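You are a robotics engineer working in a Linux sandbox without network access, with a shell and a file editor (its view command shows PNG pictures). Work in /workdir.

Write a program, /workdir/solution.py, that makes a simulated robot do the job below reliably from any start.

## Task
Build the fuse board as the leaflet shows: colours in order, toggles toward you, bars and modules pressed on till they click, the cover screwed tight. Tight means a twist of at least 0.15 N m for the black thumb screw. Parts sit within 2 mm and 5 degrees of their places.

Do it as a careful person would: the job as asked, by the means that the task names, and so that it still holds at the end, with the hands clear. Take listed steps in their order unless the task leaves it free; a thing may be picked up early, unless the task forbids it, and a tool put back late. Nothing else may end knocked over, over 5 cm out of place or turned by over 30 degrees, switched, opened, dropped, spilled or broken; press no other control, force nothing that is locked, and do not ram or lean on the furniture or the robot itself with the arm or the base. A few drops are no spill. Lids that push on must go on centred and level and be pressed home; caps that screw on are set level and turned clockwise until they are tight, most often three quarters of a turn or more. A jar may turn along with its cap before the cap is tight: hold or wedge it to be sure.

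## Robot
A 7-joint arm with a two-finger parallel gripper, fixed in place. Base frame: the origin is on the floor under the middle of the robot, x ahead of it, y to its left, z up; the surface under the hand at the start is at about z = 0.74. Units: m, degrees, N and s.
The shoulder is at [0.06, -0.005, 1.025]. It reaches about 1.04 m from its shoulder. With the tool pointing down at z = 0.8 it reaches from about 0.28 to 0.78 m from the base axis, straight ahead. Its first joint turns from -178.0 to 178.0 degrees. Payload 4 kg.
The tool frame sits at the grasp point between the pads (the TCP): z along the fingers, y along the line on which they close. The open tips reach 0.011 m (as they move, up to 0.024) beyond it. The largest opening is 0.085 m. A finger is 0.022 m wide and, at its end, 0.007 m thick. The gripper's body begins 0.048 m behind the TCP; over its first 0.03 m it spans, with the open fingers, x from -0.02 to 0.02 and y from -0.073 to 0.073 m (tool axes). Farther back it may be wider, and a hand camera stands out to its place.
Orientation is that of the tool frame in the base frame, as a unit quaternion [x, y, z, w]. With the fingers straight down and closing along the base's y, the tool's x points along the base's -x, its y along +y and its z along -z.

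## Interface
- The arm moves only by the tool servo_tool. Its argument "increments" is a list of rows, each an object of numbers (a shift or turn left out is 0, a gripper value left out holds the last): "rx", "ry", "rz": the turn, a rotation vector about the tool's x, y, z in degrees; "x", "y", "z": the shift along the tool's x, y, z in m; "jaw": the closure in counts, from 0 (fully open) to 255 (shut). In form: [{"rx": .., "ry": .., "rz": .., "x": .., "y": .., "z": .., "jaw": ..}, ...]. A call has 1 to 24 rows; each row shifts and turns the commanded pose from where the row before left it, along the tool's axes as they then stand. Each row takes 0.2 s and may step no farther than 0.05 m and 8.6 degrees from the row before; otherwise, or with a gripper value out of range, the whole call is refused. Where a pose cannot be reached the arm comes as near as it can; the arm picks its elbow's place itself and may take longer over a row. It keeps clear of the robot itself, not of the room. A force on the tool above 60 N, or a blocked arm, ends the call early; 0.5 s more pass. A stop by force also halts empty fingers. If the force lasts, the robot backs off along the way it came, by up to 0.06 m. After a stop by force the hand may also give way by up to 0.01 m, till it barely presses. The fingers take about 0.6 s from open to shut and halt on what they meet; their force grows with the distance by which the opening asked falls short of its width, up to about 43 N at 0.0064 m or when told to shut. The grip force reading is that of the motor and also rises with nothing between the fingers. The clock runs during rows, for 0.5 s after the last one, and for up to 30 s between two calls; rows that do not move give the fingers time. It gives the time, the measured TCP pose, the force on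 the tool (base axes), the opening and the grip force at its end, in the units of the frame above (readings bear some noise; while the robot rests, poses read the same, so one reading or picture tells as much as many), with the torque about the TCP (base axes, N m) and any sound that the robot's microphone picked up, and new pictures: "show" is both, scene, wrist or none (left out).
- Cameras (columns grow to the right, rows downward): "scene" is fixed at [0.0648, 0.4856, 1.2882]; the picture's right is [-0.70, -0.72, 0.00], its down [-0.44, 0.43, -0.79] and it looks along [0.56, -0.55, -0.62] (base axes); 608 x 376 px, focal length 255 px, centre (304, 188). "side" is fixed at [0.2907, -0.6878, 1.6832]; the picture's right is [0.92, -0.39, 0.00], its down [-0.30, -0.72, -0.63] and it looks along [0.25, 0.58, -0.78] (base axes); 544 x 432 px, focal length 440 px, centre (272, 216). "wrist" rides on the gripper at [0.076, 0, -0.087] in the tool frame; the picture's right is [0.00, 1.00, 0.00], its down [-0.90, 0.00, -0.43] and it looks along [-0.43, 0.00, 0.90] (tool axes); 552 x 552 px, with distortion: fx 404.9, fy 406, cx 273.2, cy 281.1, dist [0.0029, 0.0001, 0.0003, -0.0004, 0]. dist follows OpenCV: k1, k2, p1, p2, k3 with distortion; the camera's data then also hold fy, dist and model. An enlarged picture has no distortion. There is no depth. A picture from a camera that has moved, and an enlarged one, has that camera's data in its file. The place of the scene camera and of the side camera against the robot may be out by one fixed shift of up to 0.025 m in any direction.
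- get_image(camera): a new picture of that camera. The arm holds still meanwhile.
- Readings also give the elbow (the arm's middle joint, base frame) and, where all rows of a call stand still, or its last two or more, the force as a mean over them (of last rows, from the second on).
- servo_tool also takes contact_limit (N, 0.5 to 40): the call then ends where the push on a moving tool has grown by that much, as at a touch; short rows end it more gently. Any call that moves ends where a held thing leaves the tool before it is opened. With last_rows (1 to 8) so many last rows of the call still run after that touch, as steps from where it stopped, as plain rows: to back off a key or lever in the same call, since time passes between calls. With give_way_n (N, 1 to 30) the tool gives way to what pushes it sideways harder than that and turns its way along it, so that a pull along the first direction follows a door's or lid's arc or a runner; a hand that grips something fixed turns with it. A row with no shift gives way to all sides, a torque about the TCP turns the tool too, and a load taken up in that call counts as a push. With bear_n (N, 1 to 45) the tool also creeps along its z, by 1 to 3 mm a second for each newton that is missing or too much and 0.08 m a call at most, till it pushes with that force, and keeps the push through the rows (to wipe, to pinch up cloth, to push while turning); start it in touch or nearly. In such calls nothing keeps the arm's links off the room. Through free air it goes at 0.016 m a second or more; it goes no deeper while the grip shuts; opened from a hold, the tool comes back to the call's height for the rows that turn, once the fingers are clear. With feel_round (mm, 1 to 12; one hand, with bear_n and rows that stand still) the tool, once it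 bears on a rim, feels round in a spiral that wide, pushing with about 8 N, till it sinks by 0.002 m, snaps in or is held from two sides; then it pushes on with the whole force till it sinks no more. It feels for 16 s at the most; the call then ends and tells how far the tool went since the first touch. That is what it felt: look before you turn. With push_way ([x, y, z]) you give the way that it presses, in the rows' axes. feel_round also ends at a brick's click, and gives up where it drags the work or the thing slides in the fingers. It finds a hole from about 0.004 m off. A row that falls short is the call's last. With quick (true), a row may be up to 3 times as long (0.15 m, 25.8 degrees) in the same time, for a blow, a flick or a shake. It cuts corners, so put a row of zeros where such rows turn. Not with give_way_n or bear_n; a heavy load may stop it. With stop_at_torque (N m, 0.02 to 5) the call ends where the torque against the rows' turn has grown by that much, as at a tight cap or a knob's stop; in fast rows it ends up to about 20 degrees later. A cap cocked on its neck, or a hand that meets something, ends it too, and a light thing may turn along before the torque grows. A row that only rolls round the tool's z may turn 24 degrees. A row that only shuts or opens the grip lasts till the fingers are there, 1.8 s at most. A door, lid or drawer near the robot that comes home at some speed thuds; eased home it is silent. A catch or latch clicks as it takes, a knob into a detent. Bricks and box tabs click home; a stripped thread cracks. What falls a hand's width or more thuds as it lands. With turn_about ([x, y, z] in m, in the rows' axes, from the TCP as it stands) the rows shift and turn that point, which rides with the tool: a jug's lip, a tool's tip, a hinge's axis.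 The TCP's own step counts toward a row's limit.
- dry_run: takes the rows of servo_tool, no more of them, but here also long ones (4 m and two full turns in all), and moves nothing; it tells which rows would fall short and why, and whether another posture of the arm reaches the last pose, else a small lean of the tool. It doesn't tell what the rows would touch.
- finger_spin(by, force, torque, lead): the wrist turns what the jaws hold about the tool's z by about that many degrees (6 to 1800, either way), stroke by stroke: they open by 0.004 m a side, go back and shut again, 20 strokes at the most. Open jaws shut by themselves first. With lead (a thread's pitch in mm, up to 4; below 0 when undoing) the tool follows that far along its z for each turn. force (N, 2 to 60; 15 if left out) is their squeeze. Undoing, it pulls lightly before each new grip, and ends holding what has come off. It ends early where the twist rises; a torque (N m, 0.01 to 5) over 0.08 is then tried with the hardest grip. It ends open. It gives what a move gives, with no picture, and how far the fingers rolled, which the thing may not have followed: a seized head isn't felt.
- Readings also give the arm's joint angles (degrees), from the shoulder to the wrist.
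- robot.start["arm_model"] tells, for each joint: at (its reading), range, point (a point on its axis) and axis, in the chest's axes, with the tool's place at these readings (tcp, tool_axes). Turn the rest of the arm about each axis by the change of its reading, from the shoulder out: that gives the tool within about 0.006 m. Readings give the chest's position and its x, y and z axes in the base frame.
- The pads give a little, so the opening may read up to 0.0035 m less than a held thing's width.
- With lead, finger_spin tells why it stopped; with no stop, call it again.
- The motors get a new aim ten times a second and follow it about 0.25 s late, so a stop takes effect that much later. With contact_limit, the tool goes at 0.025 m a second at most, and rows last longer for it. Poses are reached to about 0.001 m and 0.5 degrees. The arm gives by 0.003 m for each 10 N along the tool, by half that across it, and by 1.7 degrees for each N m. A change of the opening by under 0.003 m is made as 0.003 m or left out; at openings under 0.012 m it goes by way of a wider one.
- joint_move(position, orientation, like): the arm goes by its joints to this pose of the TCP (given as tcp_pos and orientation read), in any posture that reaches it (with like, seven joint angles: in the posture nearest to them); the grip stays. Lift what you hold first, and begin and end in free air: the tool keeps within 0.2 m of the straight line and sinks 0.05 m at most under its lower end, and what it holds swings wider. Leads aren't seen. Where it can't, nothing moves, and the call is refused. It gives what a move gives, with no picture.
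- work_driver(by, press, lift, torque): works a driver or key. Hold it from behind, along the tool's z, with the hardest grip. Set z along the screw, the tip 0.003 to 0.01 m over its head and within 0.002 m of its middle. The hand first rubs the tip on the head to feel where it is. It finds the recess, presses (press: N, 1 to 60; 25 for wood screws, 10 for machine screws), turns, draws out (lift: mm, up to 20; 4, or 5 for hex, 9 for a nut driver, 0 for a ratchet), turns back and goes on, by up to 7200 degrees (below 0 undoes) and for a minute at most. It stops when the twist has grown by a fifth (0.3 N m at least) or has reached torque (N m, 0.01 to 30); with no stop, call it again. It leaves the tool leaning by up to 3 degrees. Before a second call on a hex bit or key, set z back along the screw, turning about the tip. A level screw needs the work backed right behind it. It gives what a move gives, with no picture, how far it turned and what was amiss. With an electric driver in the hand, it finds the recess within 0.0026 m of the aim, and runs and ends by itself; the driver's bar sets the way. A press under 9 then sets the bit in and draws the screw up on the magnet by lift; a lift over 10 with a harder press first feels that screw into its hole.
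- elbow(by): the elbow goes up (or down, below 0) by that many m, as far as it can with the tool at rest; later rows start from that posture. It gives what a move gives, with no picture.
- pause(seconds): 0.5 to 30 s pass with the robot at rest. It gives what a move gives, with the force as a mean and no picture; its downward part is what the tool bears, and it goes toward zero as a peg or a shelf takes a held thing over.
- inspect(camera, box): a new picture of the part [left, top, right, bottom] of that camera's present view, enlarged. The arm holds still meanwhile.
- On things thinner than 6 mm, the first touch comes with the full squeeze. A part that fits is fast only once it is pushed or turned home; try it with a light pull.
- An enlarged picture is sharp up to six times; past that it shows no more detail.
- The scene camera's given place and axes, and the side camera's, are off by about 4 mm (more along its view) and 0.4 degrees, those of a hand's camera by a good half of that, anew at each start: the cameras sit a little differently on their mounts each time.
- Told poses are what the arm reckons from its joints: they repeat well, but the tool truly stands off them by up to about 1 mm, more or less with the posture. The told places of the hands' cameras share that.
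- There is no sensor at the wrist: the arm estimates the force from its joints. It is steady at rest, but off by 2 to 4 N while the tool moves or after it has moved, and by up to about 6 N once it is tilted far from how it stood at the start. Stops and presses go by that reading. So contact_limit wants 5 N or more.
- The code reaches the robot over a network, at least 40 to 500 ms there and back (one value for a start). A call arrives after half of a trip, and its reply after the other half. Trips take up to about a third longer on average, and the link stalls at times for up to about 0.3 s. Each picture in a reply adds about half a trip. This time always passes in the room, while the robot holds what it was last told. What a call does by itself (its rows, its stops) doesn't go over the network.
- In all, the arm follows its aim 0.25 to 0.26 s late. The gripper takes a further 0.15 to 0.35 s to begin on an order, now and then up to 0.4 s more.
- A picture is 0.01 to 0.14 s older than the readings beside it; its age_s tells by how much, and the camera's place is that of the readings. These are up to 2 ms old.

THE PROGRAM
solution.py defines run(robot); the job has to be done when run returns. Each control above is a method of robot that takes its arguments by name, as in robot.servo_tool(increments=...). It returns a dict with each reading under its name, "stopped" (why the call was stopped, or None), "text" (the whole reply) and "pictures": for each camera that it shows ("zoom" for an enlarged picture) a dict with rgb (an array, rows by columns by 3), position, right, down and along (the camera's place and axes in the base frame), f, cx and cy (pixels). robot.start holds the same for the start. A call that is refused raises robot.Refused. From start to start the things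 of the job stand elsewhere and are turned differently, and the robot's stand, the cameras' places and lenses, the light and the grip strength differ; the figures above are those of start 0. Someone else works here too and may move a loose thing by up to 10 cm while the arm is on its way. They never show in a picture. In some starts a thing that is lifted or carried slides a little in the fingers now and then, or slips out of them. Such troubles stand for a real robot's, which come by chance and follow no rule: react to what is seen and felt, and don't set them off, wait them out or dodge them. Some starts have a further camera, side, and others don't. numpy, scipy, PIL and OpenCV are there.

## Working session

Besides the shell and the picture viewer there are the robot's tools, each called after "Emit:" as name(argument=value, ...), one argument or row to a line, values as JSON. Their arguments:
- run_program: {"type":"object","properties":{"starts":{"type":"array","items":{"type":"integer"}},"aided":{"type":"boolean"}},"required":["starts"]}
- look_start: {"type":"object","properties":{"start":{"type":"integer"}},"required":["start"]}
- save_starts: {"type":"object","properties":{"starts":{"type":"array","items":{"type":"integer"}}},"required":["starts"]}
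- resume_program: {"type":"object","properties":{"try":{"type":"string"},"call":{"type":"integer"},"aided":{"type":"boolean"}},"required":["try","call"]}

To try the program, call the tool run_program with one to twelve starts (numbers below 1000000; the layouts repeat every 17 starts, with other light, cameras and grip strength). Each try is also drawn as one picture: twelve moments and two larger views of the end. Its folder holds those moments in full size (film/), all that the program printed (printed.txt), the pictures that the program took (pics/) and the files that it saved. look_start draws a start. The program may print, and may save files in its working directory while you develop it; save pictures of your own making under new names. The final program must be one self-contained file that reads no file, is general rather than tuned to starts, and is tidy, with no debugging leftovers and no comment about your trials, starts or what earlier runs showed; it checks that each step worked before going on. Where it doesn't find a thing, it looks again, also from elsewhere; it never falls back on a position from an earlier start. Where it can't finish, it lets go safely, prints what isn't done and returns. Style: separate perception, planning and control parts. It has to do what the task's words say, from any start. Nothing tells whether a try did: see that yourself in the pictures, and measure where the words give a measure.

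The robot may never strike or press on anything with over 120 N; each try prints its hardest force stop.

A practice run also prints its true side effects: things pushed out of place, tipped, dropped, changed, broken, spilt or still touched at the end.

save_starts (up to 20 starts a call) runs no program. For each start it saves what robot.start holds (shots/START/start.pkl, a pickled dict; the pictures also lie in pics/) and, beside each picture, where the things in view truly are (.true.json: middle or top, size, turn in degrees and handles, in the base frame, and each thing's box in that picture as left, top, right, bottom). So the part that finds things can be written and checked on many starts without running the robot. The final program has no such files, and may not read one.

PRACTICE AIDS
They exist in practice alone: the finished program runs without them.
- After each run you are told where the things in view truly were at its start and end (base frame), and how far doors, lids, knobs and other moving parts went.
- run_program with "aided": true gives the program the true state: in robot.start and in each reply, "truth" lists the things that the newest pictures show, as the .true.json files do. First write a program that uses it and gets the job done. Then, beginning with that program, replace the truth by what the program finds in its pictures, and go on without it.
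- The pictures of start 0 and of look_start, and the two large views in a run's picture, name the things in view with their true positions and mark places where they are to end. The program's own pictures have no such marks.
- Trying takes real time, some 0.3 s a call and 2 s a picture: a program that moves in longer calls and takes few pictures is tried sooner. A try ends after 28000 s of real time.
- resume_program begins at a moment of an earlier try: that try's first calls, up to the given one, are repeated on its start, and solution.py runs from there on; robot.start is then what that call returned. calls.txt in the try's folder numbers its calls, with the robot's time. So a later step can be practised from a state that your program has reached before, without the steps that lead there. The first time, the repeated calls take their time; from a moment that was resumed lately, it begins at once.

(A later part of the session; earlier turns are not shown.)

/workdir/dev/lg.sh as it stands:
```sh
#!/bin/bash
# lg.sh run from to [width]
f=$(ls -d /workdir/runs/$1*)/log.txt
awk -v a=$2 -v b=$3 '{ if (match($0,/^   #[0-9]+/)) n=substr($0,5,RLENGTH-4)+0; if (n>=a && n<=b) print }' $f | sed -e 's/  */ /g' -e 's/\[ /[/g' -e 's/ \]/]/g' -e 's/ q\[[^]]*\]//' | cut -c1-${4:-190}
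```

```bash
cd /workdir && sed -n 261,520p src/h_job.py
```

```text
MOST_ATTEMPTS = 12
TIGHT_TORQUE = 0.33


class Builder(Worker):
    """Builds the board, step by step."""

    def __init__(self, robot):
        super().__init__(robot)
        self.seats = leaflet_seats(self.scene.case)
        self.shunned, self.failures = [], collections.Counter()
        self.in_work = self.from_rest = None

    def steps(self):
        """The leaflet's steps in their order. Each is called until it tells that it is done."""
        fits = [(f"fit the {seat.kind.name}", functools.partial(self.fill, seat)) for seat in self.seats]
        turning = [("stand the case facing the robot", self.square_case)]
        first_module = next(k for k, seat in enumerate(self.seats) if seat.kind in MODULES)
        return turning + fits[:first_module] + turning + fits[first_module:] + [
            ("tighten the thumb screw", functools.partial(self.tighten, seat)) for seat in self.seats if seat.kind is SCREW]

    def build(self):
        """Returns the names of the steps that are not done."""
        steps = [("look the table over", lambda: self.survey() or True)] + self.steps()
        for k, (name, step) in enumerate(steps):
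            if not self.persist(name, step):
                return [name for name, _ in steps[k:]]
        return []

    def persist(self, name, step):
        self.shunned, self.in_work = [], None
        for _ in range(MOST_ATTEMPTS):
            try:
                if step():
                    return True
            except Setback as setback:
                print(f"Could not {name} yet: {setback}.")
                self.failures[self.in_work] += 1
                if not isinstance(setback, Slid) or self.hand.hold.thing.kind is CASE:
                    self.get_clear()
        self.get_clear()
        return False

    # ---- the case

    def find_case(self):
        case = self.scene.case
        if case.frame is None:
            self.look_for(case)
            if case.frame is None:
                raise Setback("the case is not to be seen")
            self.examine(case, 3)
        return case

    def square_case(self):
        """Carries the case by its rail to where it faces the robot, unless it stands well already."""
        case = self.find_case()
        if self.in_work is None and any(thing.seat for thing in self.scene.parts) and self.planner.case_place() is None:
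            return True
        pictures = self.examine(case, 3)
        place = self.planner.case_place()
        if place is None or self.failures[case] > 3:
            return True
        self.in_work = case
        grip = self.planner.choose_grip(case, self.planner.hand_costs(place, grips_of(CASE), self.router.obstacles(case)))
        if grip is None:
            return True
        self.pick(case, grip, pictures)
        self.put_down(place)
        return False

    # ---- from the table to the hand

    def spare(self, kind):
        """The loose thing of a kind that promises the least trouble."""
        things = [t for t in self.scene.things if t.kind is kind and t.seat is None]
        if all(t.frame is None for t in things):
            self.look_for(max(things, key=lambda t: t.last_seen is not None))
        known = [t for t in things if t.frame is not None]
        if not known:
            raise Setback("it is not to be seen")
        return min(known, key=lambda t: (self.failures[t] // 2, t is not self.in_work, t.frame[2, 2] < 0.95, t.middle[0]))

    def take(self, seat):
        """Picks up a part for a seat, or else moves what keeps the hand from it; True if it holds the part."""
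        thing = self.in_work = self.spare(seat.kind)
        pictures = self.examine(thing, 3 if thing.kind in (ENTRY, SCREW) else 2)
        self.from_rest, from_hand = self.planner.outlook(thing, seat)
        grip = self.planner.choose_grip(thing, from_hand, self.shunned)
        if grip is None:
            self.set_aside(self.planner.blocker(thing, seat) or thing)
            return False
        self.shunned.append(thing.frame @ grip.frames[0])
        self.pick(thing, grip, pictures)
        self.check_hold()
        return True

    def set_aside(self, thing):
        pictures = self.examine(thing)
        grip = self.planner.choose_grip(thing, self.planner.rest_costs(thing, grips_of(thing.kind)).min(0), self.shunned)
        if grip is None:
            raise Setback(f"the hand cannot get at the {thing.kind.name}")
        self.shunned.append(thing.frame @ grip.frames[0])
        self.pick(thing, grip, pictures)
        self.put_down(self.planner.any_rest(self.hand.hold), check=False)

    # ---- from the hand to the seat

    def fill(self, seat):
        """Brings a part one move nearer to its seat; True once it is home."""
        self.find_case()
        if self.hand.hold is None and not self.take(seat):
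            return False
        thing = self.hand.hold.thing
        target, place = self.planner.destination(self.hand.hold, seat, self.from_rest)
        if target is None:
            self.put_down(place)
            return False
        clicked = self.insert(target, place)
        self.let_go()
        if target is not seat:
            return False
        self.confirm(thing, seat, place, clicked)
        return True

    def line_up(self, seat, place):
        """Hovers with the held thing over its place, and looks at both; returns the tool pose for home."""
        hand, hold, base = self.hand, self.hand.hold, seat.base
        self.travel(raised(base.frame @ place @ inverse(hold.frame), seat.depth + 0.012))
        picture = self.check_hold(0.06)
        guide = self.scene.cover if seat.kind is SCREW else base
        fit = Fit(guide.kind, guide.frame, self.scene.views([picture], guide), BARELY_MOVED, base.frame @ place)
        if fit.support < 0.25 and self.failures[base, seat] < 2:
            self.failures[base, seat] += 1
            base.lose()
            raise Setback(f"the {base.kind.name} is not where it was")
        base_frame = fit.as_seen_in(picture) @ (inverse(guide.seat.place) if guide.seat else np.eye(4))
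        return base_frame @ place @ inverse(hold.frame)

    def insert(self, seat, place):
        """Slides the held thing into a seat and presses it; True if it clicked."""
        hand = self.hand
        for attempt in range(3):
            home, clicks = self.line_up(seat, place), hand.clicks
            hand.line(raised(home, seat.depth + 0.008), 0.004, contact_limit=10)
            hand.steer(raised(home, seat.depth + 0.001), 2)
            if self.slide_in(seat, home, feel_round=attempt > 0):
                for force in (seat.force, seat.force + 12) if seat.force else ():
                    if hand.clicks == clicks:
                        hand.bear(force)
                if hand.clicks > clicks or attempt or not seat.force:
                    hand.bear(2, 5)
                    return hand.clicks > clicks
            hand.line(raised(hand.aim, home[2, 3] + seat.depth + 0.012 - hand.tool[2, 3]), 0.005)
            hand.anchor()
        raise Setback("it does not go in")

    def slide_in(self, seat, home, feel_round):
        """Lowers the held thing as far as it goes freely; True if that is far enough."""
        hand = self.hand
        for limit in (7, 11, 7)[:2 + feel_round]:
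            hand.lower(hand.tool[2, 3] - home[2, 3] + 5 * MM, limit, 0.003)
            if hand.tool[2, 3] - home[2, 3] < seat.catch:
                return True
            if feel_round and limit > 7:
                hand.bear(9, feel_round=3)
        return False

    def glance(self, thing, seat):
        """A part's pose in the frame of its base, from one picture of both; None if it does not show."""
        picture = self.camera.snap(thing.middle, max(thing.shape.radius + 0.02, 0.06))
        part = Fit(thing.kind, thing.frame, self.scene.views([picture], thing), FREE / 8)
        base = Fit(CASE, seat.base.frame, self.scene.views([picture], seat.base), BARELY_MOVED / 3, thing.frame)
        return inverse(base.as_seen_in(picture)) @ part.as_seen_in(picture) if plausible(part, 0.4) else None

    def confirm(self, thing, seat, place, clicked):
        """Sees that a part which has been let go is home, and presses it from above if it has not clicked."""
        thing.frame = seat.base.frame @ place
        seen = self.glance(thing, seat)
        if seen is None or not seat.holds(seen, 0.8) or (seat.force and not clicked):
            self.examine(thing, 3)
            seen = inverse(seat.base.frame) @ thing.frame
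        if seat.force and not clicked and seat.holds(raised(seen, place[2, 3] - seen[2, 3]), 1.5):
            clicked = self.press(thing, seat)
            self.examine(thing)
            seen = inverse(seat.base.frame) @ thing.frame
        if not seat.holds(seen, 2.5 if clicked else 1.1):
            raise Setback("it does not sit right")
        thing.settle(seat, seen if thing.kind in (COVER, SCREW) else place)

    def press(self, thing, seat):
        """Presses on top of a part with the shut fingers; True if it clicked."""
        hand, clicks = self.hand, self.hand.clicks
        tool = self.planner.pressing_pose(thing, seat)
        if tool is None:
            raise Setback("the fingers cannot get on top of it")
        self.travel(raised(tool, STAND_OFF), 0.0)
        hand.steer(raised(tool, -3 * MM), 2, 7)
        hand.bear(seat.force + 12)
        hand.line(raised(hand.aim, STAND_OFF), 0.01)
        self.withdraw()
        return hand.clicks > clicks

    # ---- the screws

    def tighten(self, seat):
        """Turns a screw that stands in its hole, stroke by stroke, until it is down and holds against the torque."""
        hand = self.hand
        screw = next((thing for thing in self.scene.parts if thing.seat is seat), None)
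        if screw is None:
            self.fill(seat)
            return False
        height = float(np.clip(screw.frame[2, 3] - seat.frame[2, 3], 0, seat.catch))
        wide, tight, stiff, span = opened(KNOB_WIDTH, 3.5 * MM), False, False, None
        while not tight and height > -3 * THREAD_PITCH:
            stroke = self.planner.stroke(screw, seat.frame, max(height, 0))
            if stroke is None:
                raise Setback("the fingers have no room to turn it")
            tool, first, last = stroke
            start = tool @ turned(Z, first)
            if span is None or not span[0] <= first <= span[1]:
                self.withdraw()
                self.travel(raised(start, 0.02), wide)
            else:
                hand.roll(math.degrees(polar(start)[5] - polar(hand.aim)[5]))
            hand.line(start, 0.004)
            span = first, last
            if stiff or height < -THREAD_PITCH:
                tight, stiff = hand.twist_tight(min(last - first, 70), TIGHT_TORQUE), False
            else:
                hand.set_opening(KNOB_WIDTH - 3 * MM)
                stiff = not hand.roll(last - first, stop_at_torque=0.4)
                hand.set_opening(wide)
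            height -= THREAD_PITCH * max(polar(hand.tool)[5] - polar(start)[5], 0.3) / (2 * math.pi)
        self.back_off(wide)
        screw.frame = raised(seat.frame, 0 if tight else seat.catch / 2)
        self.examine(screw)
        if not tight or screw.frame[2, 3] - seat.frame[2, 3] > 2 * MM:
            raise Setback("it is not down tight")
        return True


def run(robot):
    undone = Builder(robot).build()
    print("Not done: " + "; ".join(undone) + "." if undone else "The fuse board is built.")
```

```bash
cd /workdir && cat dev/ins.py dev/lq.sh dev/t2.py; for r in 35 40 42 46; do echo "--- $r"; awk '/== .* fit the cover/{f=1} /== .* fit the thumb/{f=0} f' runs/019_start$r/log.txt | grep -E "line_up|rel|glance|!!" | sed -E 's/q\[.*\]//; s/\[[ 0-9.-]+\] e/ e/' | cut -c1-150 | head -40; done
```

```text
import sys,re,glob
for d in sorted(glob.glob(f'/workdir/runs/{sys.argv[1]}*')):
    out=[];name='';cur=None
    for l in open(d+'/log.txt'):
        if l.startswith('=='): name=' '.join(l.split()[4:6])
        if l.startswith(' line_up'): cur=[name.split(' call')[0][:12],re.search(r'lean\d+',l)[0]]; out.append(cur)
        m=re.search(r'#(\d+).*?(cont=(?:7|11)|bear=\d+) .*rel\[(.*?)\] F \[(.*?)\]',l)
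        if m and cur is not None and ('TOUCH' in l or 'snap' in l or 'bear=40' in l):
            cur.append(f"#{m[1]}{'T' if 'TOUCH' in l else 'B'}{'*' if 'snap' in l else ''}({' '.join(m[3].split())})")
        if l.startswith(' glance') and cur is not None:
            g=re.search(r'\[(.*?)\]',l); cur.append('G '+(' '.join(g[1].split()) if g else 'None')); cur=None
    print(d[-12:])
    for c in out:
        if len(sys.argv)<3 or re.search(sys.argv[2],c[0]): print('  ',' '.join(c))
#!/bin/bash
/workdir/dev/lg.sh $1 $2 $3 ${4:-160} | grep -v -E 'cont=(8.0|12|10|20) .*w[0-9.]+ $' | grep -v -E ' se[0-9]+ \[.*w[0-9.]+ $'
exec(open('/workdir/dev/lib.py').read())
import re
def assembly(base, parts):
    solids = list(base.shape.solids)
    for part in parts:
        place = inverse(base.frame) @ part.frame
        solids += [Solid(carry(place, s.corners) / MM, part.kind.colour if s.colour == "own" else s.colour, s.paint) for s in part.shape.solids]
    return Kind(base.kind.name, Shape(solids, base.shape.spacing))
def vec(s): return np.array([float(x) for x in s.split()])
res=[]
for run in ['019_start35','019_start38','019_start39','019_start40','019_start42','019_start46']:
    cur=None; rows=[]
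    for l in open(f'/workdir/runs/{run}/log.txt'):
        if l.startswith('=='): st=int(l.split('call')[1].split()[0]); step=int(l.split()[1]); name=l.split()[4]
        if l.startswith(' hold'): n=int(l.split()[1])
        if l.startswith(' line_up'): cur=dict(n=n,st=st,name=name,step=step,old=vec(re.search(r'\[(.*?)\]',l)[1]),snap=False)
        if cur and 'snap' in l: cur['snap']=True
        if cur and cur['snap'] and 'bear=2 ' in l: cur['rel']=vec(re.search(r'rel\[(.*?)\]',l)[1]); rows.append(cur); cur=None
    print(run)
    for r in rows:
        s,sc,seats,P=getstate(run,r['st']); p,sc2=getp(run,r['n'])
        for t,t2 in zip(sc.things,sc2.things):
            if t.seat is None: t.frame=t2.frame
        seated=[t for t in sc.parts if t.seat]; t0=time.time(); K=assembly(sc.case,seated); t1=time.time()
        seat=seats[len(seated)]; views=sc.views([p],sc.case,*seated)
        out=[]
        for sl,re_ in ((BARELY_MOVED,(4,2.5,1.5,.8,.5)),(BARELY_MOVED/3,(1.5,1.5,.8,.5))):
            f=Fit(K,sc.case.frame,views,sl,seat.frame,re_); o=twist(inverse(seat.frame)@f.as_seen_in(p)@seat.place)[:3]*1000; out.append(o)
        true=r['rel']+r['old'][:3]; side=(inverse(sc.case.frame)@p.frame)[0,3]-seat.place[0,3]
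        res.append(np.r_[true,r['old'][:3],out[0],out[1],side,int(run[-2:]),r['step']])
        print(f"  {r['name'][:6]:6} {'L' if side<0 else 'R'} true{true.round(1)} old{r['old'][:3]} new{out[0].round(1)} {out[1].round(1)} sup{f.support:.2f} {t1-t0:.1f}s")
np.save('/tmp/res.npy',res)
--- 35
!! #917 Could not fit the cover yet: it slid in the fingers.
 line_up [-0.  -1.   0.1  0.  -0.  -0.2] lean0 sight0.04 agr0.05 sup0.90
   #940 1739s se2 cont=10  e0.9/0.5 rel[-0.3  0.6 56.7] F [ 0.6  1.6 -3.7] w14.0   
   #941 1739s se1 cont=8.0  e1.9/0.5 rel[-1.5  1.3 53.6] F [ 0.1 -0.6 -3.6] w14.0   
   #942 1740s se2 cont=8.0  e1.1/0.2 rel[-0.1 -0.6 49.1] F [-0.3  1.4 -4. ] w14.0   
   #943 1745s se19 cont=7  e7.2/0.3 rel[-0.5  0.2  1.5] F [ 1.5  0.5 -3.9] w14.0  TOUCH 
   #944 1746s se5 bear=2  e0.5/0.1 rel[-0.1  0.1  1.3] F [ 1.3  2.1 -0.1] w14.0   
   #945 1748s se1   e0.3/0.1 rel[-0.2  0.2  1.6] F [ 0.2 -0.7 -1.6] w21.6   
   #946 1749s se4   e0.9/0.0 rel[-0.1 -0.6 35.7] F [ 3.4  1.1 -1.6] w21.6   
 glance 947 [ 0.3 -1.   0.9 -0.1 -0.  -0.2] sight0.53 agr0.62 sup0.83 sight0.00 agr0.00 sup0.00
--- 40
 line_up [-1.2 -0.7 -0.2  0.   0.   0.2] lean45 sight0.01 agr0.02 sup0.75
   #892 1735s se2 cont=10  e0.5/0.2 rel[-0.3 -0.1 56.2] F [ 0.6  0.9 -4.1] w13.9   
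   #893 1736s se1 cont=8.0  e0.6/0.3 rel[-0.3 -0.4 53. ] F [-0.5  0.5 -4.2] w13.9   
   #894 1737s se1 cont=8.0  e0.2/0.5 rel[ 0.2  0.2 48.6] F [ 0.7  1.9 -3.6] w13.9   
   #895 1741s se18 cont=7  e8.9/1.2 rel[0.2 0.8 4. ] F [ 3.3  1.2 -1.4] w13.9  TOUCH 
   #896 1743s se4 cont=11  e9.1/0.3 rel[-0.3  0.9  4.1] F [ 3.1  0.3 -0.8] w13.9  TOUCH 
   #897 1746s se12   e1.7/1.0 rel[ 1.1  0.1 59.7] F [ 0.9  1.4 -4.9] w13.9   
   #898 1747s se4   e1.6/0.9 rel[ 2.8  0.4 59.9] F [ 0.7  1.7 -4.2] w13.9   
 line_up [-3.3 -0.6 -0.4  0.   0.   0.3] lean45 sight0.01 agr0.02 sup0.75
   #900 1748s se2 cont=10  e1.2/1.0 rel[ 1.1 -0.3 55.8] F [ 1.4  1.8 -4.5] w13.9   
   #901 1749s se1 cont=8.0  e1.3/0.9 rel[ 1.8 -0.3 52. ] F [ 1.5  2.  -4.2] w13.9   
   #902 1750s se1 cont=8.0  e1.5/0.9 rel[ 0.6 -0.5 49.1] F [ 2.2  2.1 -4.6] w13.9   
   #903 1754s se19 cont=7  e9.6/0.6 rel[0.2 1.  4.6] F [ 1.5  2.5 -0.7] w13.9  TOUCH 
   #904 1756s se4 cont=11  e9.6/0.6 rel[0.5 0.8 4.6] F [ 3.1  2.3 -0.9] w13.9  TOUCH 
   #905 1763s se8 bear=9 feel=3  e2.5/1.0 rel[-1.5  2.3  4.2] F [ 1.2  2.8 -0.2] w13.9  STOP:stopped in row 8: it sank and bears again, or is held fro
   #906 1764s se4 cont=7  e9.2/0.1 rel[-1.5  2.5  4.2] F [1.4 3.2 1.4] w13.9  TOUCH 
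   #907 1768s se12   e1.0/0.3 rel[-1.5  3.3 60.7] F [ 2.8  2.4 -3.4] w13.9   
   #908 1769s se4   e0.8/0.4 rel[ 3.6  1.5 60.9] F [ 3.   3.3 -1.7] w13.9   
 line_up [-1.7 -0.4 -0.2  0.   0.   0.2] lean44 sight0.01 agr0.02 sup0.71
   #910 1770s se2 cont=10  e1.0/0.2 rel[ 0.5  1.  56. ] F [ 2.4  2.7 -1.5] w13.9   
   #911 1771s se1 cont=8.0  e1.1/0.2 rel[ 0.6  1.5 52.7] F [ 1.7  2.1 -1.5] w13.9   
   #912 1772s se1 cont=8.0  e0.9/0.3 rel[-0.2  0.2 49.3] F [ 1.9  2.  -2.4] w13.9   
   #913 1776s se19 cont=7  e10.1/0.7 rel[0.  0.8 4.4] F [ 0.   0.6 -1.5] w13.9  TOUCH 
   #914 1778s se4 cont=11  e9.4/0.2 rel[-0.5  0.6  4.3] F [-0.1  1.6 -1.7] w13.9  TOUCH 
   #915 1788s se8 bear=9 feel=3  e5.3/1.3 rel[ 3.2 -0.2  0.7] F [ 2.5  1.8 -2.5] w13.9  STOP:stopped in row 8: it sank and bears again, or is held fro
   #916 1789s se2 cont=7  e5.8/0.0 rel[3.2 0.  0.8] F [ 2.   1.9 -1.7] w13.9  TOUCH 
   #917 1790s se5 bear=2  e0.1/0.0 rel[3.1 0.1 0.7] F [ 2.6  1.2 -0.6] w13.9   
   #918 1792s se1   e1.3/0.1 rel[ 3.  -0.9 -0.1] F [1.8 0.9 0.3] w25.5   
   #919 1793s se4   e0.9/0.1 rel[-21.   -1.3  25.9] F [ 1.8  0.4 -0.2] w25.5   
 glance 920 [ 0.4 -1.1  0.3 -0.1  0.1  0.4] sight0.38 agr0.53 sup0.80 sight0.00 agr0.00 sup0.00
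--- 42
 line_up [-0.4  0.8 -0.1 -0.  -0.  -0. ] lean15 sight0.09 agr0.10 sup0.70
   #649 1310s se2 cont=10  e0.3/0.3 rel[-0.   0.3 56.2] F [ 0.7  0.5 -2.4] w14.0   
   #650 1310s se1 cont=8.0  e0.4/0.4 rel[-0.1  0.6 52.7] F [ 0.6  0.6 -2.1] w14.0   
   #651 1311s se1 cont=8.0  e0.5/0.5 rel[ 0.2 -0.6 48.8] F [-0.1  1.5 -1.8] w14.0   
   #652 1316s se18 cont=7  e5.2/0.2 rel[ 0.4 -0.4  0.3] F [ 0.1 -1.  -3.1] w14.0  TOUCH 
   #653 1318s se5 bear=2  e0.7/0.0 rel[-0.3 -0.6  0.2] F [ 0.4 -1.  -1.8] w14.0   
   #654 1319s se1   e1.3/0.0 rel[-0.3 -0.9 -1. ] F [-0.5 -0.6 -1.5] w29.6   
   #655 1320s se4   e0.8/0.2 rel[-10.1  -0.4  33.6] F [ 0.5  1.4 -0.3] w29.6   
 glance 656 [-1.1  1.4  0.3 -0.  -0.   0.1] sight0.58 agr0.64 sup0.89 sight0.00 agr0.00 sup0.00
   #657 1323s se9   e0.2/0.0 rel[ 65.7 -80.1 138.6] F [0.6 0.3 1.1] w85.2   
   #659 1329s se22   e0.4/0.2 rel[-42.9  27.1 138.1] F [-0.6  0.4  0.5] w85.2   
   #661 1334s se20   e0.7/0.4 rel[ -78.1 -103.1  112.9] F [-0.4  0.   0.9] w85.2   
--- 46
!! #744 Could not fit the cover yet: it slid in the fingers.
 line_up [ 0.1  1.1 -0.1 -0.  -0.   0.2] lean32 sight0.07 agr0.10 sup0.72
   #747 1446s se2 cont=10  e1.7/0.4 rel[ 0.1  1.4 57.1] F [-1.8 -1.9 -1.4] w13.9   
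   #748 1446s se1 cont=8.0  e1.1/0.3 rel[ 0.1  1.3 54. ] F [-1.3 -2.1 -1.3] w13.9   
   #749 1447s se2 cont=8.0  e1.4/0.3 rel[-0.4  0.8 49.3] F [-2.  -1.7 -0.8] w13.9   
   #750 1452s se19 cont=7  e8.1/0.4 rel[-1.2  0.3  2. ] F [-1.9 -1.1 -0.6] w13.9  TOUCH 
   #751 1453s se3 cont=11  e7.4/0.1 rel[-1.1  0.3  2.3] F [-2.7 -1.2 -0.7] w13.9  TOUCH 
   #752 1456s se12   e0.7/0.5 rel[-0.6  0.9 59.8] F [-1.1 -1.4 -0.6] w13.9   
   #753 1458s se4   e0.4/0.2 rel[ 0.3 -1.  59.9] F [-0.3 -1.3 -0.3] w13.9   
 line_up [-0.1  1.4 -0.  -0.  -0.   0.2] lean32 sight0.07 agr0.10 sup0.72
   #755 1459s se1 cont=10  e1.0/0.3 rel[ 0.7  0.4 55.3] F [ 0.2 -1.6  0.6] w13.9   
   #756 1460s se1 cont=8.0  e0.8/0.3 rel[ 0.8  0.2 51.5] F [-0.2 -1.3  0.5] w13.9   
   #757 1460s se1 cont=8.0  e0.9/0.4 rel[ 0.   0.3 48.6] F [-0.6 -0.9  0.3] w13.9   
   #758 1465s se18 cont=7  e4.6/0.2 rel[-0.6 -0.   0.5] F [-4.6  0.   2. ] w13.9  TOUCH 
   #759 1466s se5 bear=2  e0.2/0.2 rel[-0.5 -0.   0.7] F [-4.2 -0.4 -0.3] w13.9   
   #760 1468s se1   e0.9/0.5 rel[-0.5  0.7  1.3] F [-0.9 -0.6  1.6] w29.5   
   #761 1469s se4   e0.7/0.5 rel[-19.1   0.4  30.6] F [-1.9 -1.1  1. ] w29.5   
 glance 762 [-1.9  1.4  1.1  1.8 -0.2 -0.2] sight0.66 agr0.67 sup0.71 sight0.01 agr0.01 sup0.29
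   #763 1472s se12   e0.5/0.6 rel[ 76.3 -70.6 137.9] F [-0.4  2.5 -1.3] w84.8   
   #765 1478s se22   e1.0/0.4 rel[-41.9  27.1 132.8] F [-0.6  0.8  0.6] w84.8   
   #767 1483s se24   e0.5/0.4 rel[-72.7 -87.6 115. ] F [-1.5 -1.4  0.1] w84.8   
```

```bash
cd /workdir && cat dev/show.py dev/lg.sh; grep -n "^  S" runs/019_start42/log.txt | tail -22 | cut -c1-110; grep -n "thumb" runs/019_start42/log.txt | cut -c1-220 | head -30; python dev/show.py 019_start35 710,762,848 3 1.1 o
```

```text
exec(open('/workdir/dev/lib.py').read())
# show.py run n,n,n [cols] [scale] [o]
ims=[]
for n in sys.argv[2].split(','):
    p,sc=getp(sys.argv[1],n)
    im=overlay(p,[(t.kind,t.frame) for t in sc.others()],1,sc.views([p])[0]) if len(sys.argv)>5 else p.rgb.copy()
    cv2.putText(im,n,(5,25),0,0.8,(255,0,0),2); ims.append(im)
mont(ims,int(sys.argv[3]) if len(sys.argv)>3 else 3,'/workdir/v/a.png',float(sys.argv[4]) if len(sys.argv)>4 else 0.7)
#!/bin/bash
# lg.sh run from to [width]
f=$(ls -d /workdir/runs/$1*)/log.txt
awk -v a=$2 -v b=$3 '{ if (match($0,/^   #[0-9]+/)) n=substr($0,5,RLENGTH-4)+0; if (n>=a && n<=b) print }' $f | sed -e 's/  */ /g' -e 's/\[ /[/g' -e 's/ \]/]/g' -e 's/ q\[[^]]*\]//' | cut -c1-${4:-190}
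20:  S cover tray [ 554.8 -333.   740.4  -89.9   -0.     0. ]
21:  S cover [ 684.8 -333.3  749.7  -90.    -0.     0.1]
22:  S leaflet [804.6 -22.8 744.9 -90.    0.   -0.1]
23:  S comb [518.9 347.6 759.4  90.   -0.2   1.5]
24:  S red isolator [718.9 397.4 750.4 -89.9   0.1   0.2]
25:  S teal leakage module [718.8 323.4 750.5 -89.9   0.1   0.2]
26:  S black breaker [604.7 362.3 750.  -90.   -0.1  -0. ]
27:  S yellow breaker [604.8 221.4 749.9 -90.   -0.    0.1]
28:  S blue breaker [604.9 268.5 750.  -89.9   0.    0.1]
29:  S orange breaker [604.8 174.6 749.8 -89.9   0.    0.1]
30:  S purple breaker [604.8 409.3 750.  -90.    0.    0.1]
31:  S green breaker [604.9 315.3 749.9 -90.   -0.1   0.1]
32:  S blue bar [ 506.9 -269.3  757.8   90.1   -0.3   -0.7]
33:  S green bar [ 470.8 -461.5  753.9  158.6    8.8   95.9]
34:  S blank [747.7 145.3 757.8  82.3  88.  -94.2]
35:  S blank [771.  289.  759.2  75.6  89.3 169.4]
36:  S cable entry [ 554.2 -429.1  749.1  -89.7    0.4   -1.3]
37:  S cable entry [ 554.5 -237.3  748.8  -90.     0.3   -0.4]
38:  S cable entry [ 554.4 -301.3  748.9  -89.9    0.1   -0.9]
39:  S cable entry [ 554.3 -365.1  749.2  -90.2    0.2   -1. ]
40:  S thumb screw [465.3 371.8 753.9  31.4  -1.7   0.5]
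41:  S thumb screw [ 701.8 -250.1  766.9  106.   -25.7 -114. ]
40:  S thumb screw [465.3 371.8 753.9  31.4  -1.7   0.5]
41:  S thumb screw [ 701.8 -250.1  766.9  106.   -25.7 -114. ]
715:== 21 fit the thumb screw call 662 t 1334.0 cpu 68 pics 161
720: refine thumb screw [664, 666, 669] [464.6 371.9 753.2  31.7   0.5   0.9] -> [464.9 371.  754.   37.7  -0.1  -0.1] sight3.0 agr0.88 new0.55 sup0.65 mk1.00
721: pick thumb screw [  0.    0.   29.3 -90.    0.  180. ] w25 c1.1 lean0
742:== 22 fit the thumb screw call 688 t 1380.9 cpu 71 pics 168
747: refine thumb screw [691, 693, 695] [ 701.8 -250.1  766.9  106.   -25.7 -114. ] -> None
750: refine thumb screw [691, 693, 695, 697, 699] [ 701.8 -250.1  766.9  106.   -25.7 -114. ] -> None
751:!! #699 Could not fit the thumb screw yet: it is not where it was.
757: review [702, 705, 707] [('thumb screw', array([ 808.2, -183.2,  821.7,   65.4,    0.5, -168.1]))]
761: refine thumb screw [709, 711, 713] [ 808.2 -183.2  821.7   65.4    0.5 -168.1] -> None
765: refine thumb screw [709, 711, 713, 715, 718] [ 808.2 -183.2  821.7   65.4    0.5 -168.1] -> None
766:!! #718 Could not fit the thumb screw yet: it is not where it was.
771: review [720, 723, 725] [('thumb screw', None)]
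777: review [720, 723, 725, 728, 730, 733] [('thumb screw', None)]
794: review [738, 740, 742, 744, 746, 748, 750, 752, 754, 756, 759] [('thumb screw', array([ 428.2,  178.5,  754.6, -119.5,   -0.4,   -2.3]))]
801: refine thumb screw [762, 765, 768] [ 428.2  178.5  754.6 -119.5   -0.4   -2.3] -> [ 428.3  178.9  753.8 -125.2   -0.     0.2] sight3.0 agr0.83 new0.55 sup0.66 mk1.00
802: pick thumb screw [  0.    2.5  29.3 -90.    0.  180. ] w25 c1.1 lean0
825:== 23 tighten the thumb screw call 789 t 1600.4 cpu 84 pics 205
883: refine thumb screw [846, 848] [488.3 102.6 830.3 -90.1  -0.1   0.1] -> [489.3 102.4 831.7 -85.5  -0.1  -0.2] sight1.9 agr0.84 new0.49 sup0.62 mk1.00
884:== 24 tighten the thumb screw call 848 t 1747.2 cpu 85 pics 207
942: refine thumb screw [905, 907] [ 488.1 -143.4  830.6  -90.1   -0.1    0.1] -> [ 488.5 -143.9  831.8  -92.     0.2   -0.5] sight1.9 agr0.85 new0.49 sup0.64 mk1.00
```

View /workdir/v/a.png

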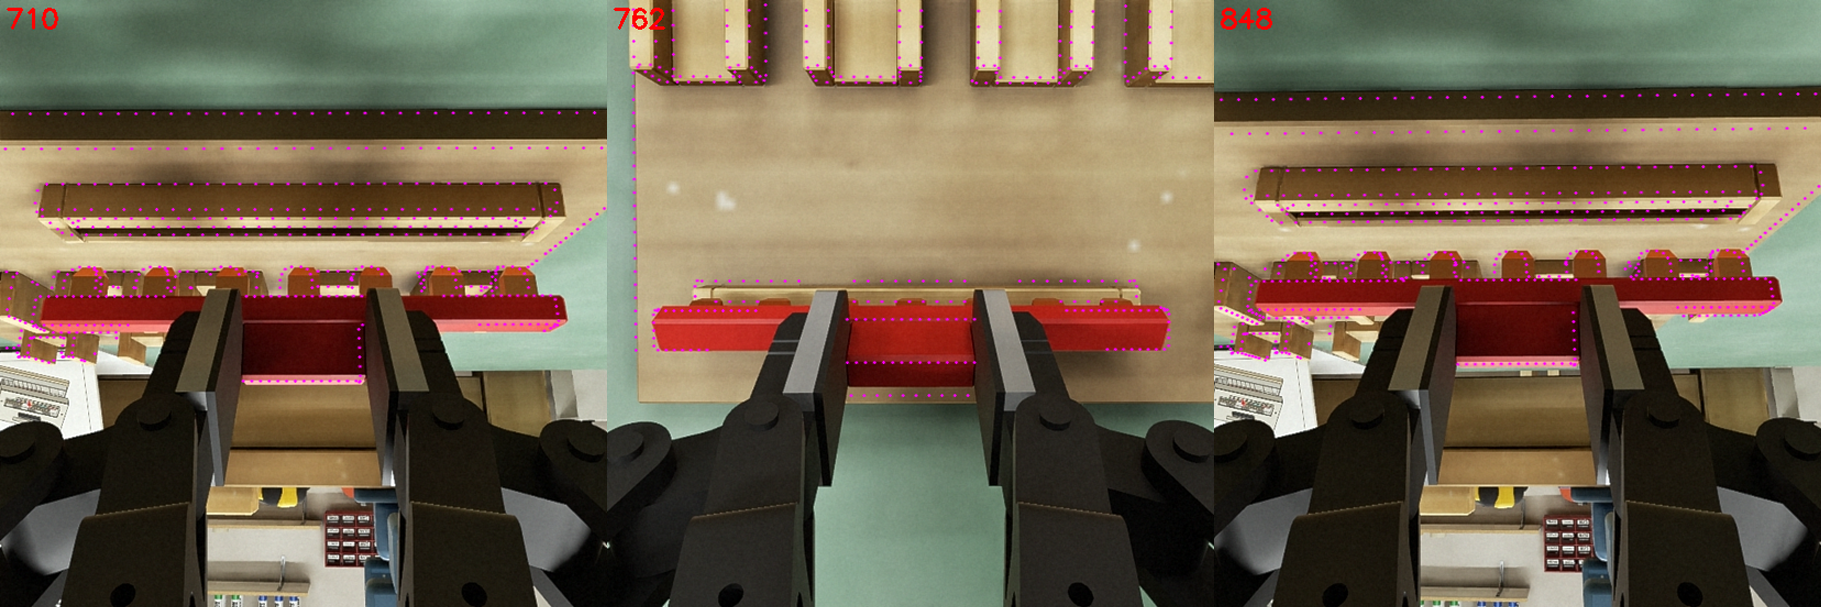

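```bash
cd /workdir && dev/lg.sh 019_start35 706 740 170; echo ...; dev/lg.sh 019_start35 846 860 170
```

```text
 #706 1313s se6 cont=20 [459.9 230.9 796.2] e0.8/0.4 F [0.5 3.5 -0.5] w30.0 
 hold 707 [-0.4 0. -0.5 -0.1 0.1 -0.1] sup0.81 agr0.65
 #708 1318s se24 [538.2 249.4 815.] e0.8/0.2 F [1. 0.1 -1.] w30.0 
 #709 1320s se4 [538.1 248.7 800.] e0.1/0.2 F [2.2 -1. -0.6] w30.0 
 hold 710 [0.1 -0. 0.1 -0. -0.7 0.] sup0.81 agr0.65
 line_up [-1.7 -2.6 0.6 -0. 0. 0.2] lean44 sight0.44 agr0.59 sup0.51
 #711 1321s se2 cont=10 [535.9 250.8 797.9] e1.2/0.2 rel[0.2 0.4 16.1] F [2. -2. -2.1] w30.0 
 #712 1322s se1 cont=8.0 [535.9 251.1 794.3] e0.7/0.1 rel[0.2 0.7 12.5] F [1.7 -1.4 -1.4] w30.0 
 #713 1323s se2 cont=8.0 [535.4 249.7 790.3] e1.0/0.3 rel[-0.3 -0.7 8.5] F [2.7 0. -1.6] w30.0 
 #714 1324s se5 cont=7 [535.8 249.8 782.7] e6.8/0.3 rel[0.1 -0.6 0.9] F [1. -2.2 0.] w30.0 TOUCH 
 #715 1326s se5 bear=2 [535.7 249.9 782.6] e0.1/0.4 rel[-0. -0.5 0.8] F [2.8 -3. 2.] w30.0 
 #716 1327s se1 [534.7 250.2 781.6] e1.4/0.6 rel[-1. -0.2 -0.2] F [0.1 0.9 -1.9] w46.0 
 #717 1328s se4 [510.2 252.8 806.8] e1.4/0.6 rel[-25.5 2.4 25.1] F [2.2 0. -2.] w46.0 
 #718 1331s se9 [511.4 252.1 871.1] e0.9/0.6 rel[-24.3 1.7 89.4] F [-0.5 -1.3 -1.9] w46.0 
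 #719 1334s se11 [535.3 259.9 880.8] e1.1/0.4 rel[-0.4 9.5 99.] F [0.9 1.6 -0.4] w84.8 
 #721 1339s se24 [586.6 232.5 878.4] e1.7/0.5 rel[50.9 -18. 96.6] F [-0.2 2.7 -0.6] w84.8 
 #722 1340s se1 [587.4 232.8 878.4] e1.9/0.4 rel[51.7 -17.7 96.6] F [-0.1 2.4 -1.9] w84.8 
 refine comb [720, 723] [558.4 248.2 759.4 -94.4 -0. 0.3] -> [559. 249.9 758.4 -94.6 0.1 -2.9] sight1.9 agr0.82 new0.74 sup0.53 mk1.00
 #724 1345s se20 [542.4 191.3 867.4] e1.6/0.3 rel[6.6 -59.1 85.7] F [2.3 1.6 -0.9] w84.8 
 #726 1348s se15 [486.7 243. 860.3] e0.8/0.3 rel[-49. -7.3 78.6] F [2.3 2.5 -1.6] w84.8 
 refine comb [720, 723, 725, 727] [558.4 248.2 759.4 -94.4 -0. 0.3] -> [558.4 248.4 758. 85.2 0.1 -0.6] sight3.7 agr0.87 new0.80 sup0.49 mk1.00
 pick comb [0. 5.2 33.1 -90. 0. 180.] w30 c1.1 lean1
 #728 1355s se22 [552.9 249.7 823.9] e2.3/0.5 F [-0.3 0.4 -1.9] w46.0 
 #729 1356s se1 [552.2 248.4 826.6] e0.9/0.4 F [2.1 0.6 -1.8] w46.0 
 last_look 730 True sight1.00 agr0.76 sup0.74
 #731 1357s se2 cont=12 [554.2 247.4 818.5] e1.0/0.2 F [-0.3 0. 0.6] w46.0 
 #732 1358s se4 cont=8.0 [554.6 247.9 805.9] e1.2/0.2 F [0.1 0.5 0.2] w46.0 
 #733 1360s se4 cont=8.0 [552.5 247.8 791.6] e0.9/0.3 F [0.6 -0.3 -0.8] w46.0 
 #734 1361s se1 [553.1 247.9 792.1] e1.0/0.4 F [0.2 -0.2 0.2] w30.0 
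 #735 1363s se7 cont=20 [553.3 247.4 822.1] e1.0/0.4 F [0.7 -0.3 -1.1] w30.0 
 hold 736 [0.2 0. -0.5 -0. -0.3 0.1] sup0.60 agr0.71
 #737 1368s se24 [538.1 -33.2 897.2] e165.7/37.3 F [-1. 1. 0.6] w30.0 {'out of reach, approached as far as the arm can': 'row 18 (row 18: joint 6, 7 at its end (1 is at t
 #738 1370s se6 [530.9 -33.5 860.2] e167.9/37.3 F [0.3 0.1 -0.6] w30.0 
 stretch
 #739 1372s se8 [530.2 -32.8 898.7] e1.0/0.0 F [1.7 -0.6 -0.3] w30.0 
 #740 1373s se15 [530. -32.5 916.5] e221.9/13.8 F [0.9 -0.3 -1.3] w30.0 {'out of reach, approached as far as the arm can': 'row 2 (row 2: joint 6, 7 at its end (1 is at t
 REFUSED joint_move it found no way there; nothing moved
!! #741 Could not fit the comb yet: the robot refused a move (it found no way there; nothing moved).
 put_down [359.9 239.9 748.9 145.4 -0.2 1.8] lean1
...
 #846 1581s se24 [535.4 247.1 891.3] e0.9/0.4 F [2.2 -0.1 -2.7] w30.0 
 #847 1583s se8 [537.9 250.6 804.1] e1.9/0.2 F [0.9 0. -3.] w30.0 
 hold 848 [0.2 -0. -0. -0. -0.6 0.] sup0.77 agr0.70
 line_up [-3. -2.8 -0.1 0. 0. 0.1] lean44 sight0.46 agr0.60 sup0.52
 #849 1584s se2 cont=10 [535.7 253.2 800.4] e1.4/0.3 rel[-0.2 1.3 15.5] F [2. 0.7 -1.8] w30.0 
 #850 1585s se1 cont=8.0 [535.9 253.9 797.] e1.4/0.3 rel[0. 2. 12.1] F [0.7 0.8 -3.7] w30.0 
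 #851 1586s se2 cont=8.0 [536.1 252.2 793.4] e1.4/0.5 rel[0.2 0.3 8.5] F [1.1 -0.1 -2.9] w30.0 
 #852 1587s se5 cont=7 [535.9 251.8 786.4] e7.3/0.6 rel[0. -0.1 1.5] F [0.5 -0.9 -1.6] w30.0 TOUCH 
 #853 1589s se5 bear=2 [535.8 251.9 786.5] e0.1/0.5 rel[-0.1 -0. 1.6] F [1.7 -3.6 2.4] w30.0 
 #854 1590s se1 [535.7 251.9 786.4] e0.1/0.0 rel[-0.2 -0. 1.5] F [2.1 0. -1.3] w46.0 
 #855 1592s se4 [511.1 254.9 811.4] e1.0/0.5 rel[-24.8 3. 26.5] F [3.4 -0.3 -1.8] w46.0 
 #856 1594s se9 [511.7 254.2 871.7] e0.3/0.5 rel[-24.1 2.3 86.8] F [1.3 -1. -0.9] w46.0 
 #857 1597s se11 [534.8 262.5 881.4] e0.9/0.5 rel[-1. 10.6 96.5] F [0.4 0. -0.1] w84.8 
 #859 1603s se24 [586.4 235.1 878.7] e1.8/0.4 rel[50.5 -16.9 93.8] F [0.7 1.6 -2.] w84.8 
 #860 1603s se1 [587.1 234.9 878.9] e1.7/0.4 rel[51.2 -17.1 94.] F [0.1 0.7 0.] w84.8 
 refine comb [858, 861] [558.1 250. 759.4 -94.6 0.1 0.2] -> [558.6 249.8 758.7 -94.8 0.1 -3.3] sight1.9 agr0.82 new0.75 sup0.55 mk1.00
 pick comb [0. 5.2 33.1 -90. 0. 180.] w30 c1.1 lean3
```

```bash
cd /workdir && grep -A16 "pick case" runs/019_start40/log.txt | sed -E 's/ +/ /g; s/q\[.*\]//' | cut -c1-130 | head -20; python dev/ins.py 019_start3 'red|teal|black|yell|blue b|ora|purp|green b|blank' | cut -c1-230
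```

```text
 pick case [ 0. -22. 48.2 0. 0. 180. ] w35 c1.0 lean0
 #33 81s se24 [ 581.4 -138.9 952.1] e1.1/0.3 F [ 1.6 0.3 -1.4] w51.3  
 #34 83s se10 [ 589.7 -135.9 822.4] e0.9/0.2 F [3.3 2. 1.4] w51.3  
 last_look 35 True sight0.51 agr0.57 sup0.72
 #36 85s se2 cont=12 [ 589.2 -135.2 813.8] e0.8/0.2 F [2. 0.9 1.4] w51.3 
 #37 86s se4 cont=8.0 [ 589.4 -134.9 801.4] e0.5/0.2 F [3.2 1.6 0.7] w51.3 
 #38 88s se4 cont=8.0 [ 589.3 -134.7 788. ] e0.6/0.2 F [2.2 1.6 0.5] w51.3 
 #39 90s se1 [ 589.3 -134.7 787.7] e0.5/0.2 F [1.7 0.6 1.2] w34.8  
 #40 91s se3 [ 589.3 -135.1 800.1] e0.9/0.3 F [ 2.9 0.2 -14.1] w34.8  
 put_down [500. -70. 740. -90. 0. 0.] lean0
 #41 97s se24 [371.8 -78.2 815.5] e1.9/0.1 F [ 2.7 -0.3 -14. ] w34.8  
 #42 103s se24 [376.2 -56.5 814.8] e2.0/0.1 F [ 1.4 -0.9 -12.5] w34.8  
 #43 107s se17 [478.1 -71.4 799.9] e1.3/0.2 F [ 2.7 1.1 -13.1] w34.8  
 hold 44 [-0.1 0. -0.5 -0.1 0.2 0.1] sup0.75 agr0.47
 #45 108s se3 cont=10 [478.3 -71.5 791. ] e1.4/0.4 F [ 2.1 0.2 -12.6] w34.8 
 #46 111s se14 cont=6 [478.1 -71.3 787.8] e7.5/0.2 F [ 2.3 -1.9 -10.9] w34.8 TOUCH 
 #47 112s se1 [478.6 -71.3 788. ] e0.5/0.2 F [ 4.1 -1. 1.3] w50.8  
/019_start35
   blue bar lean0 #142T(-0.1 -0.1 1.2) #143B*(-0.1 -0.1 -1.) G -0.2 0. -0.3 -0. -0. 0.1
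   green bar lean29 #188T(-0.9 -0. 2.1) #189B*(-1. -0.3 -0.4) G -0.2 1.3 0.8 2.1 -0. -0.1
   red isolator lean15 #342T(0.2 -1.1 6.2) #343B*(0.9 -1.6 0.2) G 1.6 -0. 0.4 0. -0.1 -0.3
   teal leakage lean15 #372T(0.9 0. 7.5) #373T(0.8 0.2 3.9) #375B(3.3 -0.3 -5.8)
   teal leakage lean15 #384T(1.1 0.1 6.1) #386B(2.3 -0.1 0.3)
   teal leakage lean15 #393T(0.7 0.5 6.1) #395B(1.2 -0.2 0.4) #396B*(0.6 0.1 0.5) G 1.3 -0. 0.2 -0.1 -0.1 -0.2
   black breake lean0 #421T(0.4 1.2 39.6) #422T(-0.5 0.6 7.7)
   black breake lean0 #429T(-0.3 0.1 7.9) #430T(-0.3 -0.3 7.4) #431B*(0.4 -0.3 0.4) G -0. -0.3 0.4 -0.1 0.5 0.
   yellow break lean0 #456T(0.8 -0.3 6.4) #457B*(0.5 -0.4 0.4) G -0.2 -0.3 0.4 -0.1 1.3 -0.1
   blue breaker lean0 #481T(-0.2 0.3 5.8) #482B*(-0.1 0.1 0.) G -0.1 -0. 0.2 -0.1 0.1 -0.
   orange break lean0 #505T(0.8 -0.1 5.6) #506B*(0.7 -0.1 0.5) G -1.7 -0.3 0.5 -0.4 1.7 -0.
   purple break lean0 #532T(-0.8 0.4 6.) #533B*(-0.3 -0. 0.3) G -1.2 -0.1 0.3 -0.1 0.3 -0.
   green breake lean0 #557T(-0.2 -0.2 5.5) #558B*(0.3 -0.4 0.5) G -0.9 -0.4 0.5 -0.1 0.7 -0.
   blank lean0 #590T(0.5 0.2 6.1) #591B*(1.6 0.3 0.5) G 1.2 -0.1 0. -0.1 0.2 -0.1
   blank lean1 #657T(-0.6 0.2 15.7) #658T(-0.6 0.1 15.4)
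   blank lean2 #665T(1. 0.4 10.9) #666T(0.9 -0.2 4.7) #667B*(1.1 -0.1 -0.7) G -0.8 0. 0.8 -0.1 2. -0.1
/019_start36
/019_start38
   blue bar lean1 #78T(-0.5 0. 7.9) #79T(0.3 1.2 1.3) #80B*(0.2 1.4 -2.7) G -1.7 0.1 -0.2 -0.2 0.2 0.3
   green bar lean45 #142T(-0.7 0. 2.1) #144B*(-0.6 -0.3 0.1) G -0. 0.1 -0.1 -0.2 -0.1 -0.1
   red isolator lean0 #354T(-0.1 0.6 4.1) #355B*(-0.4 1.1 0.1) G 1.6 -0.1 0.2 -0.5 -0.4 0.4
   teal leakage lean1 #380T(-0.2 0.4 6.7) #381B*(-0.5 1. 0.2) G 1.1 0.1 0.4 -0.4 -0.7 0.4
   black breake lean0 #409T(0.8 -0.3 1.2) #411B(1.1 0.8 -1.2)
   black breake lean0 #418T(-0.2 0.7 5.6) #420B(0.7 1.6 0.7) #421B*(-0.9 0.8 0.6) G -0.1 0. 0.5 -0.1 0.3 -0.1
   yellow break lean0 #465T(0.2 0.4 6.1) #466B*(-0.1 1.7 0.7) G -1.2 0.1 0.5 -0.3 0.2 -0.
   blue breaker lean0 #492T(0.1 0.8 5.6) #493B*(-0.7 1. 1.) G -0.1 0.3 0.4 -0.4 0.8 0.
   orange break lean0 #518T(1. 0.7 1.2) #520B(1.4 1.3 -1.7)
   orange break lean0 #527T(-1.2 1. 6.2) #528B*(-1.2 1.3 0.8) G -0.1 0.3 0.4 -0.2 0.2 -0.1
   purple break lean0 #553T(-0.8 0.8 6.) #554B*(-0.6 1.7 0.7) G 0.1 0.3 0.6 -0.1 0.3 0.
   green breake lean0 #578T(-0.7 0.9 6.2) #579B*(-0.9 1.3 1.) G 0.2 0.4 0.6 -0.4 0.4 -0.
   blank lean1 #649B(-0.1 1.1 -2.4)
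   blank lean2 #659B(0.7 1.6 -1.4) G 4. 0.1 0.5 -0.2 -4. -0.1
/019_start39
   blue bar lean0 #52T(0.6 0.5 1.6) #53B*(0.9 0.6 0.2) G -0. -0. 0.3 -0. 0.3 0.3
   green bar lean30 #128T(0.1 0.2 3.1) #129T(0.1 0.2 3.2)
   green bar lean29 #136T(0.2 0.3 3.3) #137T(0.1 -0.2 3.) #138B*(0.4 1.2 -1.5) G 0. -1.3 0.9 -2.4 0.2 0.2
   red isolator lean15 #300T(0.8 1.1 3.9) #301B*(0.5 1.4 0.7) G 1.3 -0.1 0.2 0.1 -0.4 -0.
   teal leakage lean0 #346T(0.2 0.1 72.5) #347T(0.3 0. 72.)
   teal leakage lean0 #354T(-0.2 -0.3 72.3) #355T(0.1 0. 71.1) #357T(2.5 -3.6 6.8) #359B*(2.6 0.3 -0.8) G -0.4 0.1 0.8 0.7 0.3 -0.6
   black breake lean0 #383T(-0.8 0.5 72.7) #384T(-0.6 0.5 72.7)
   black breake lean0 #391T(0.5 -0.4 71.) #392T(0.7 -0.4 71.) #394T(5. -0.8 1.3) #396B(5. 0.3 -0.4) G 3.3 -0.3 0.7 -0.2 -1.1 1.5
   black breake lean0 #454T(-0. 0.4 5.2) #455B*(-0.2 1.9 1.) G -0.1 0.3 0.4 -0. 0.7 -0.
   yellow break lean0 #479T(-0. 1.4 6.5) #480B*(0.1 1.5 0.8) G -0.2 0.4 0.4 -0.1 1. -0.
   blue breaker lean1 #503T(0.4 -1.4 6.7) #505B(0.6 1.2 0.)
   blue breaker lean0 #512T(-0.8 1.1 6.3) #513B*(-0.6 2.1 1.) G -0.1 0.4 0.6 -0.1 0.4 0.2
   orange break lean0 #537T(1. 0.9 1.1) #539B(0.7 1.7 0.9)
   orange break lean0 #546T(-0.3 1. 5.9) #547B*(-0.3 1.9 0.7) G -0.1 0.3 0.3 -0. 0.5 -0.1
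   purple break lean0 #574T(-0.2 0.7 5.9) #575B*(-0.3 0.9 0.4) G -0.3 0.4 0.5 0.1 0.2 -0.
   green breake lean1 #599T(1.6 0.8 5.7) #600B*(1.5 1.4 0.4) G -0.4 0.4 0.4 0.2 0.5 -0.
   blank lean3 #628T(0.7 -0.8 6.3) #630B(2.1 1.2 -2.8)
   blank lean3 #638T(0.7 1. 0.) #640B(1.1 1.5 -0.4) G 2.3 -0.2 0.2 -0.1 0.1 -0.1
```

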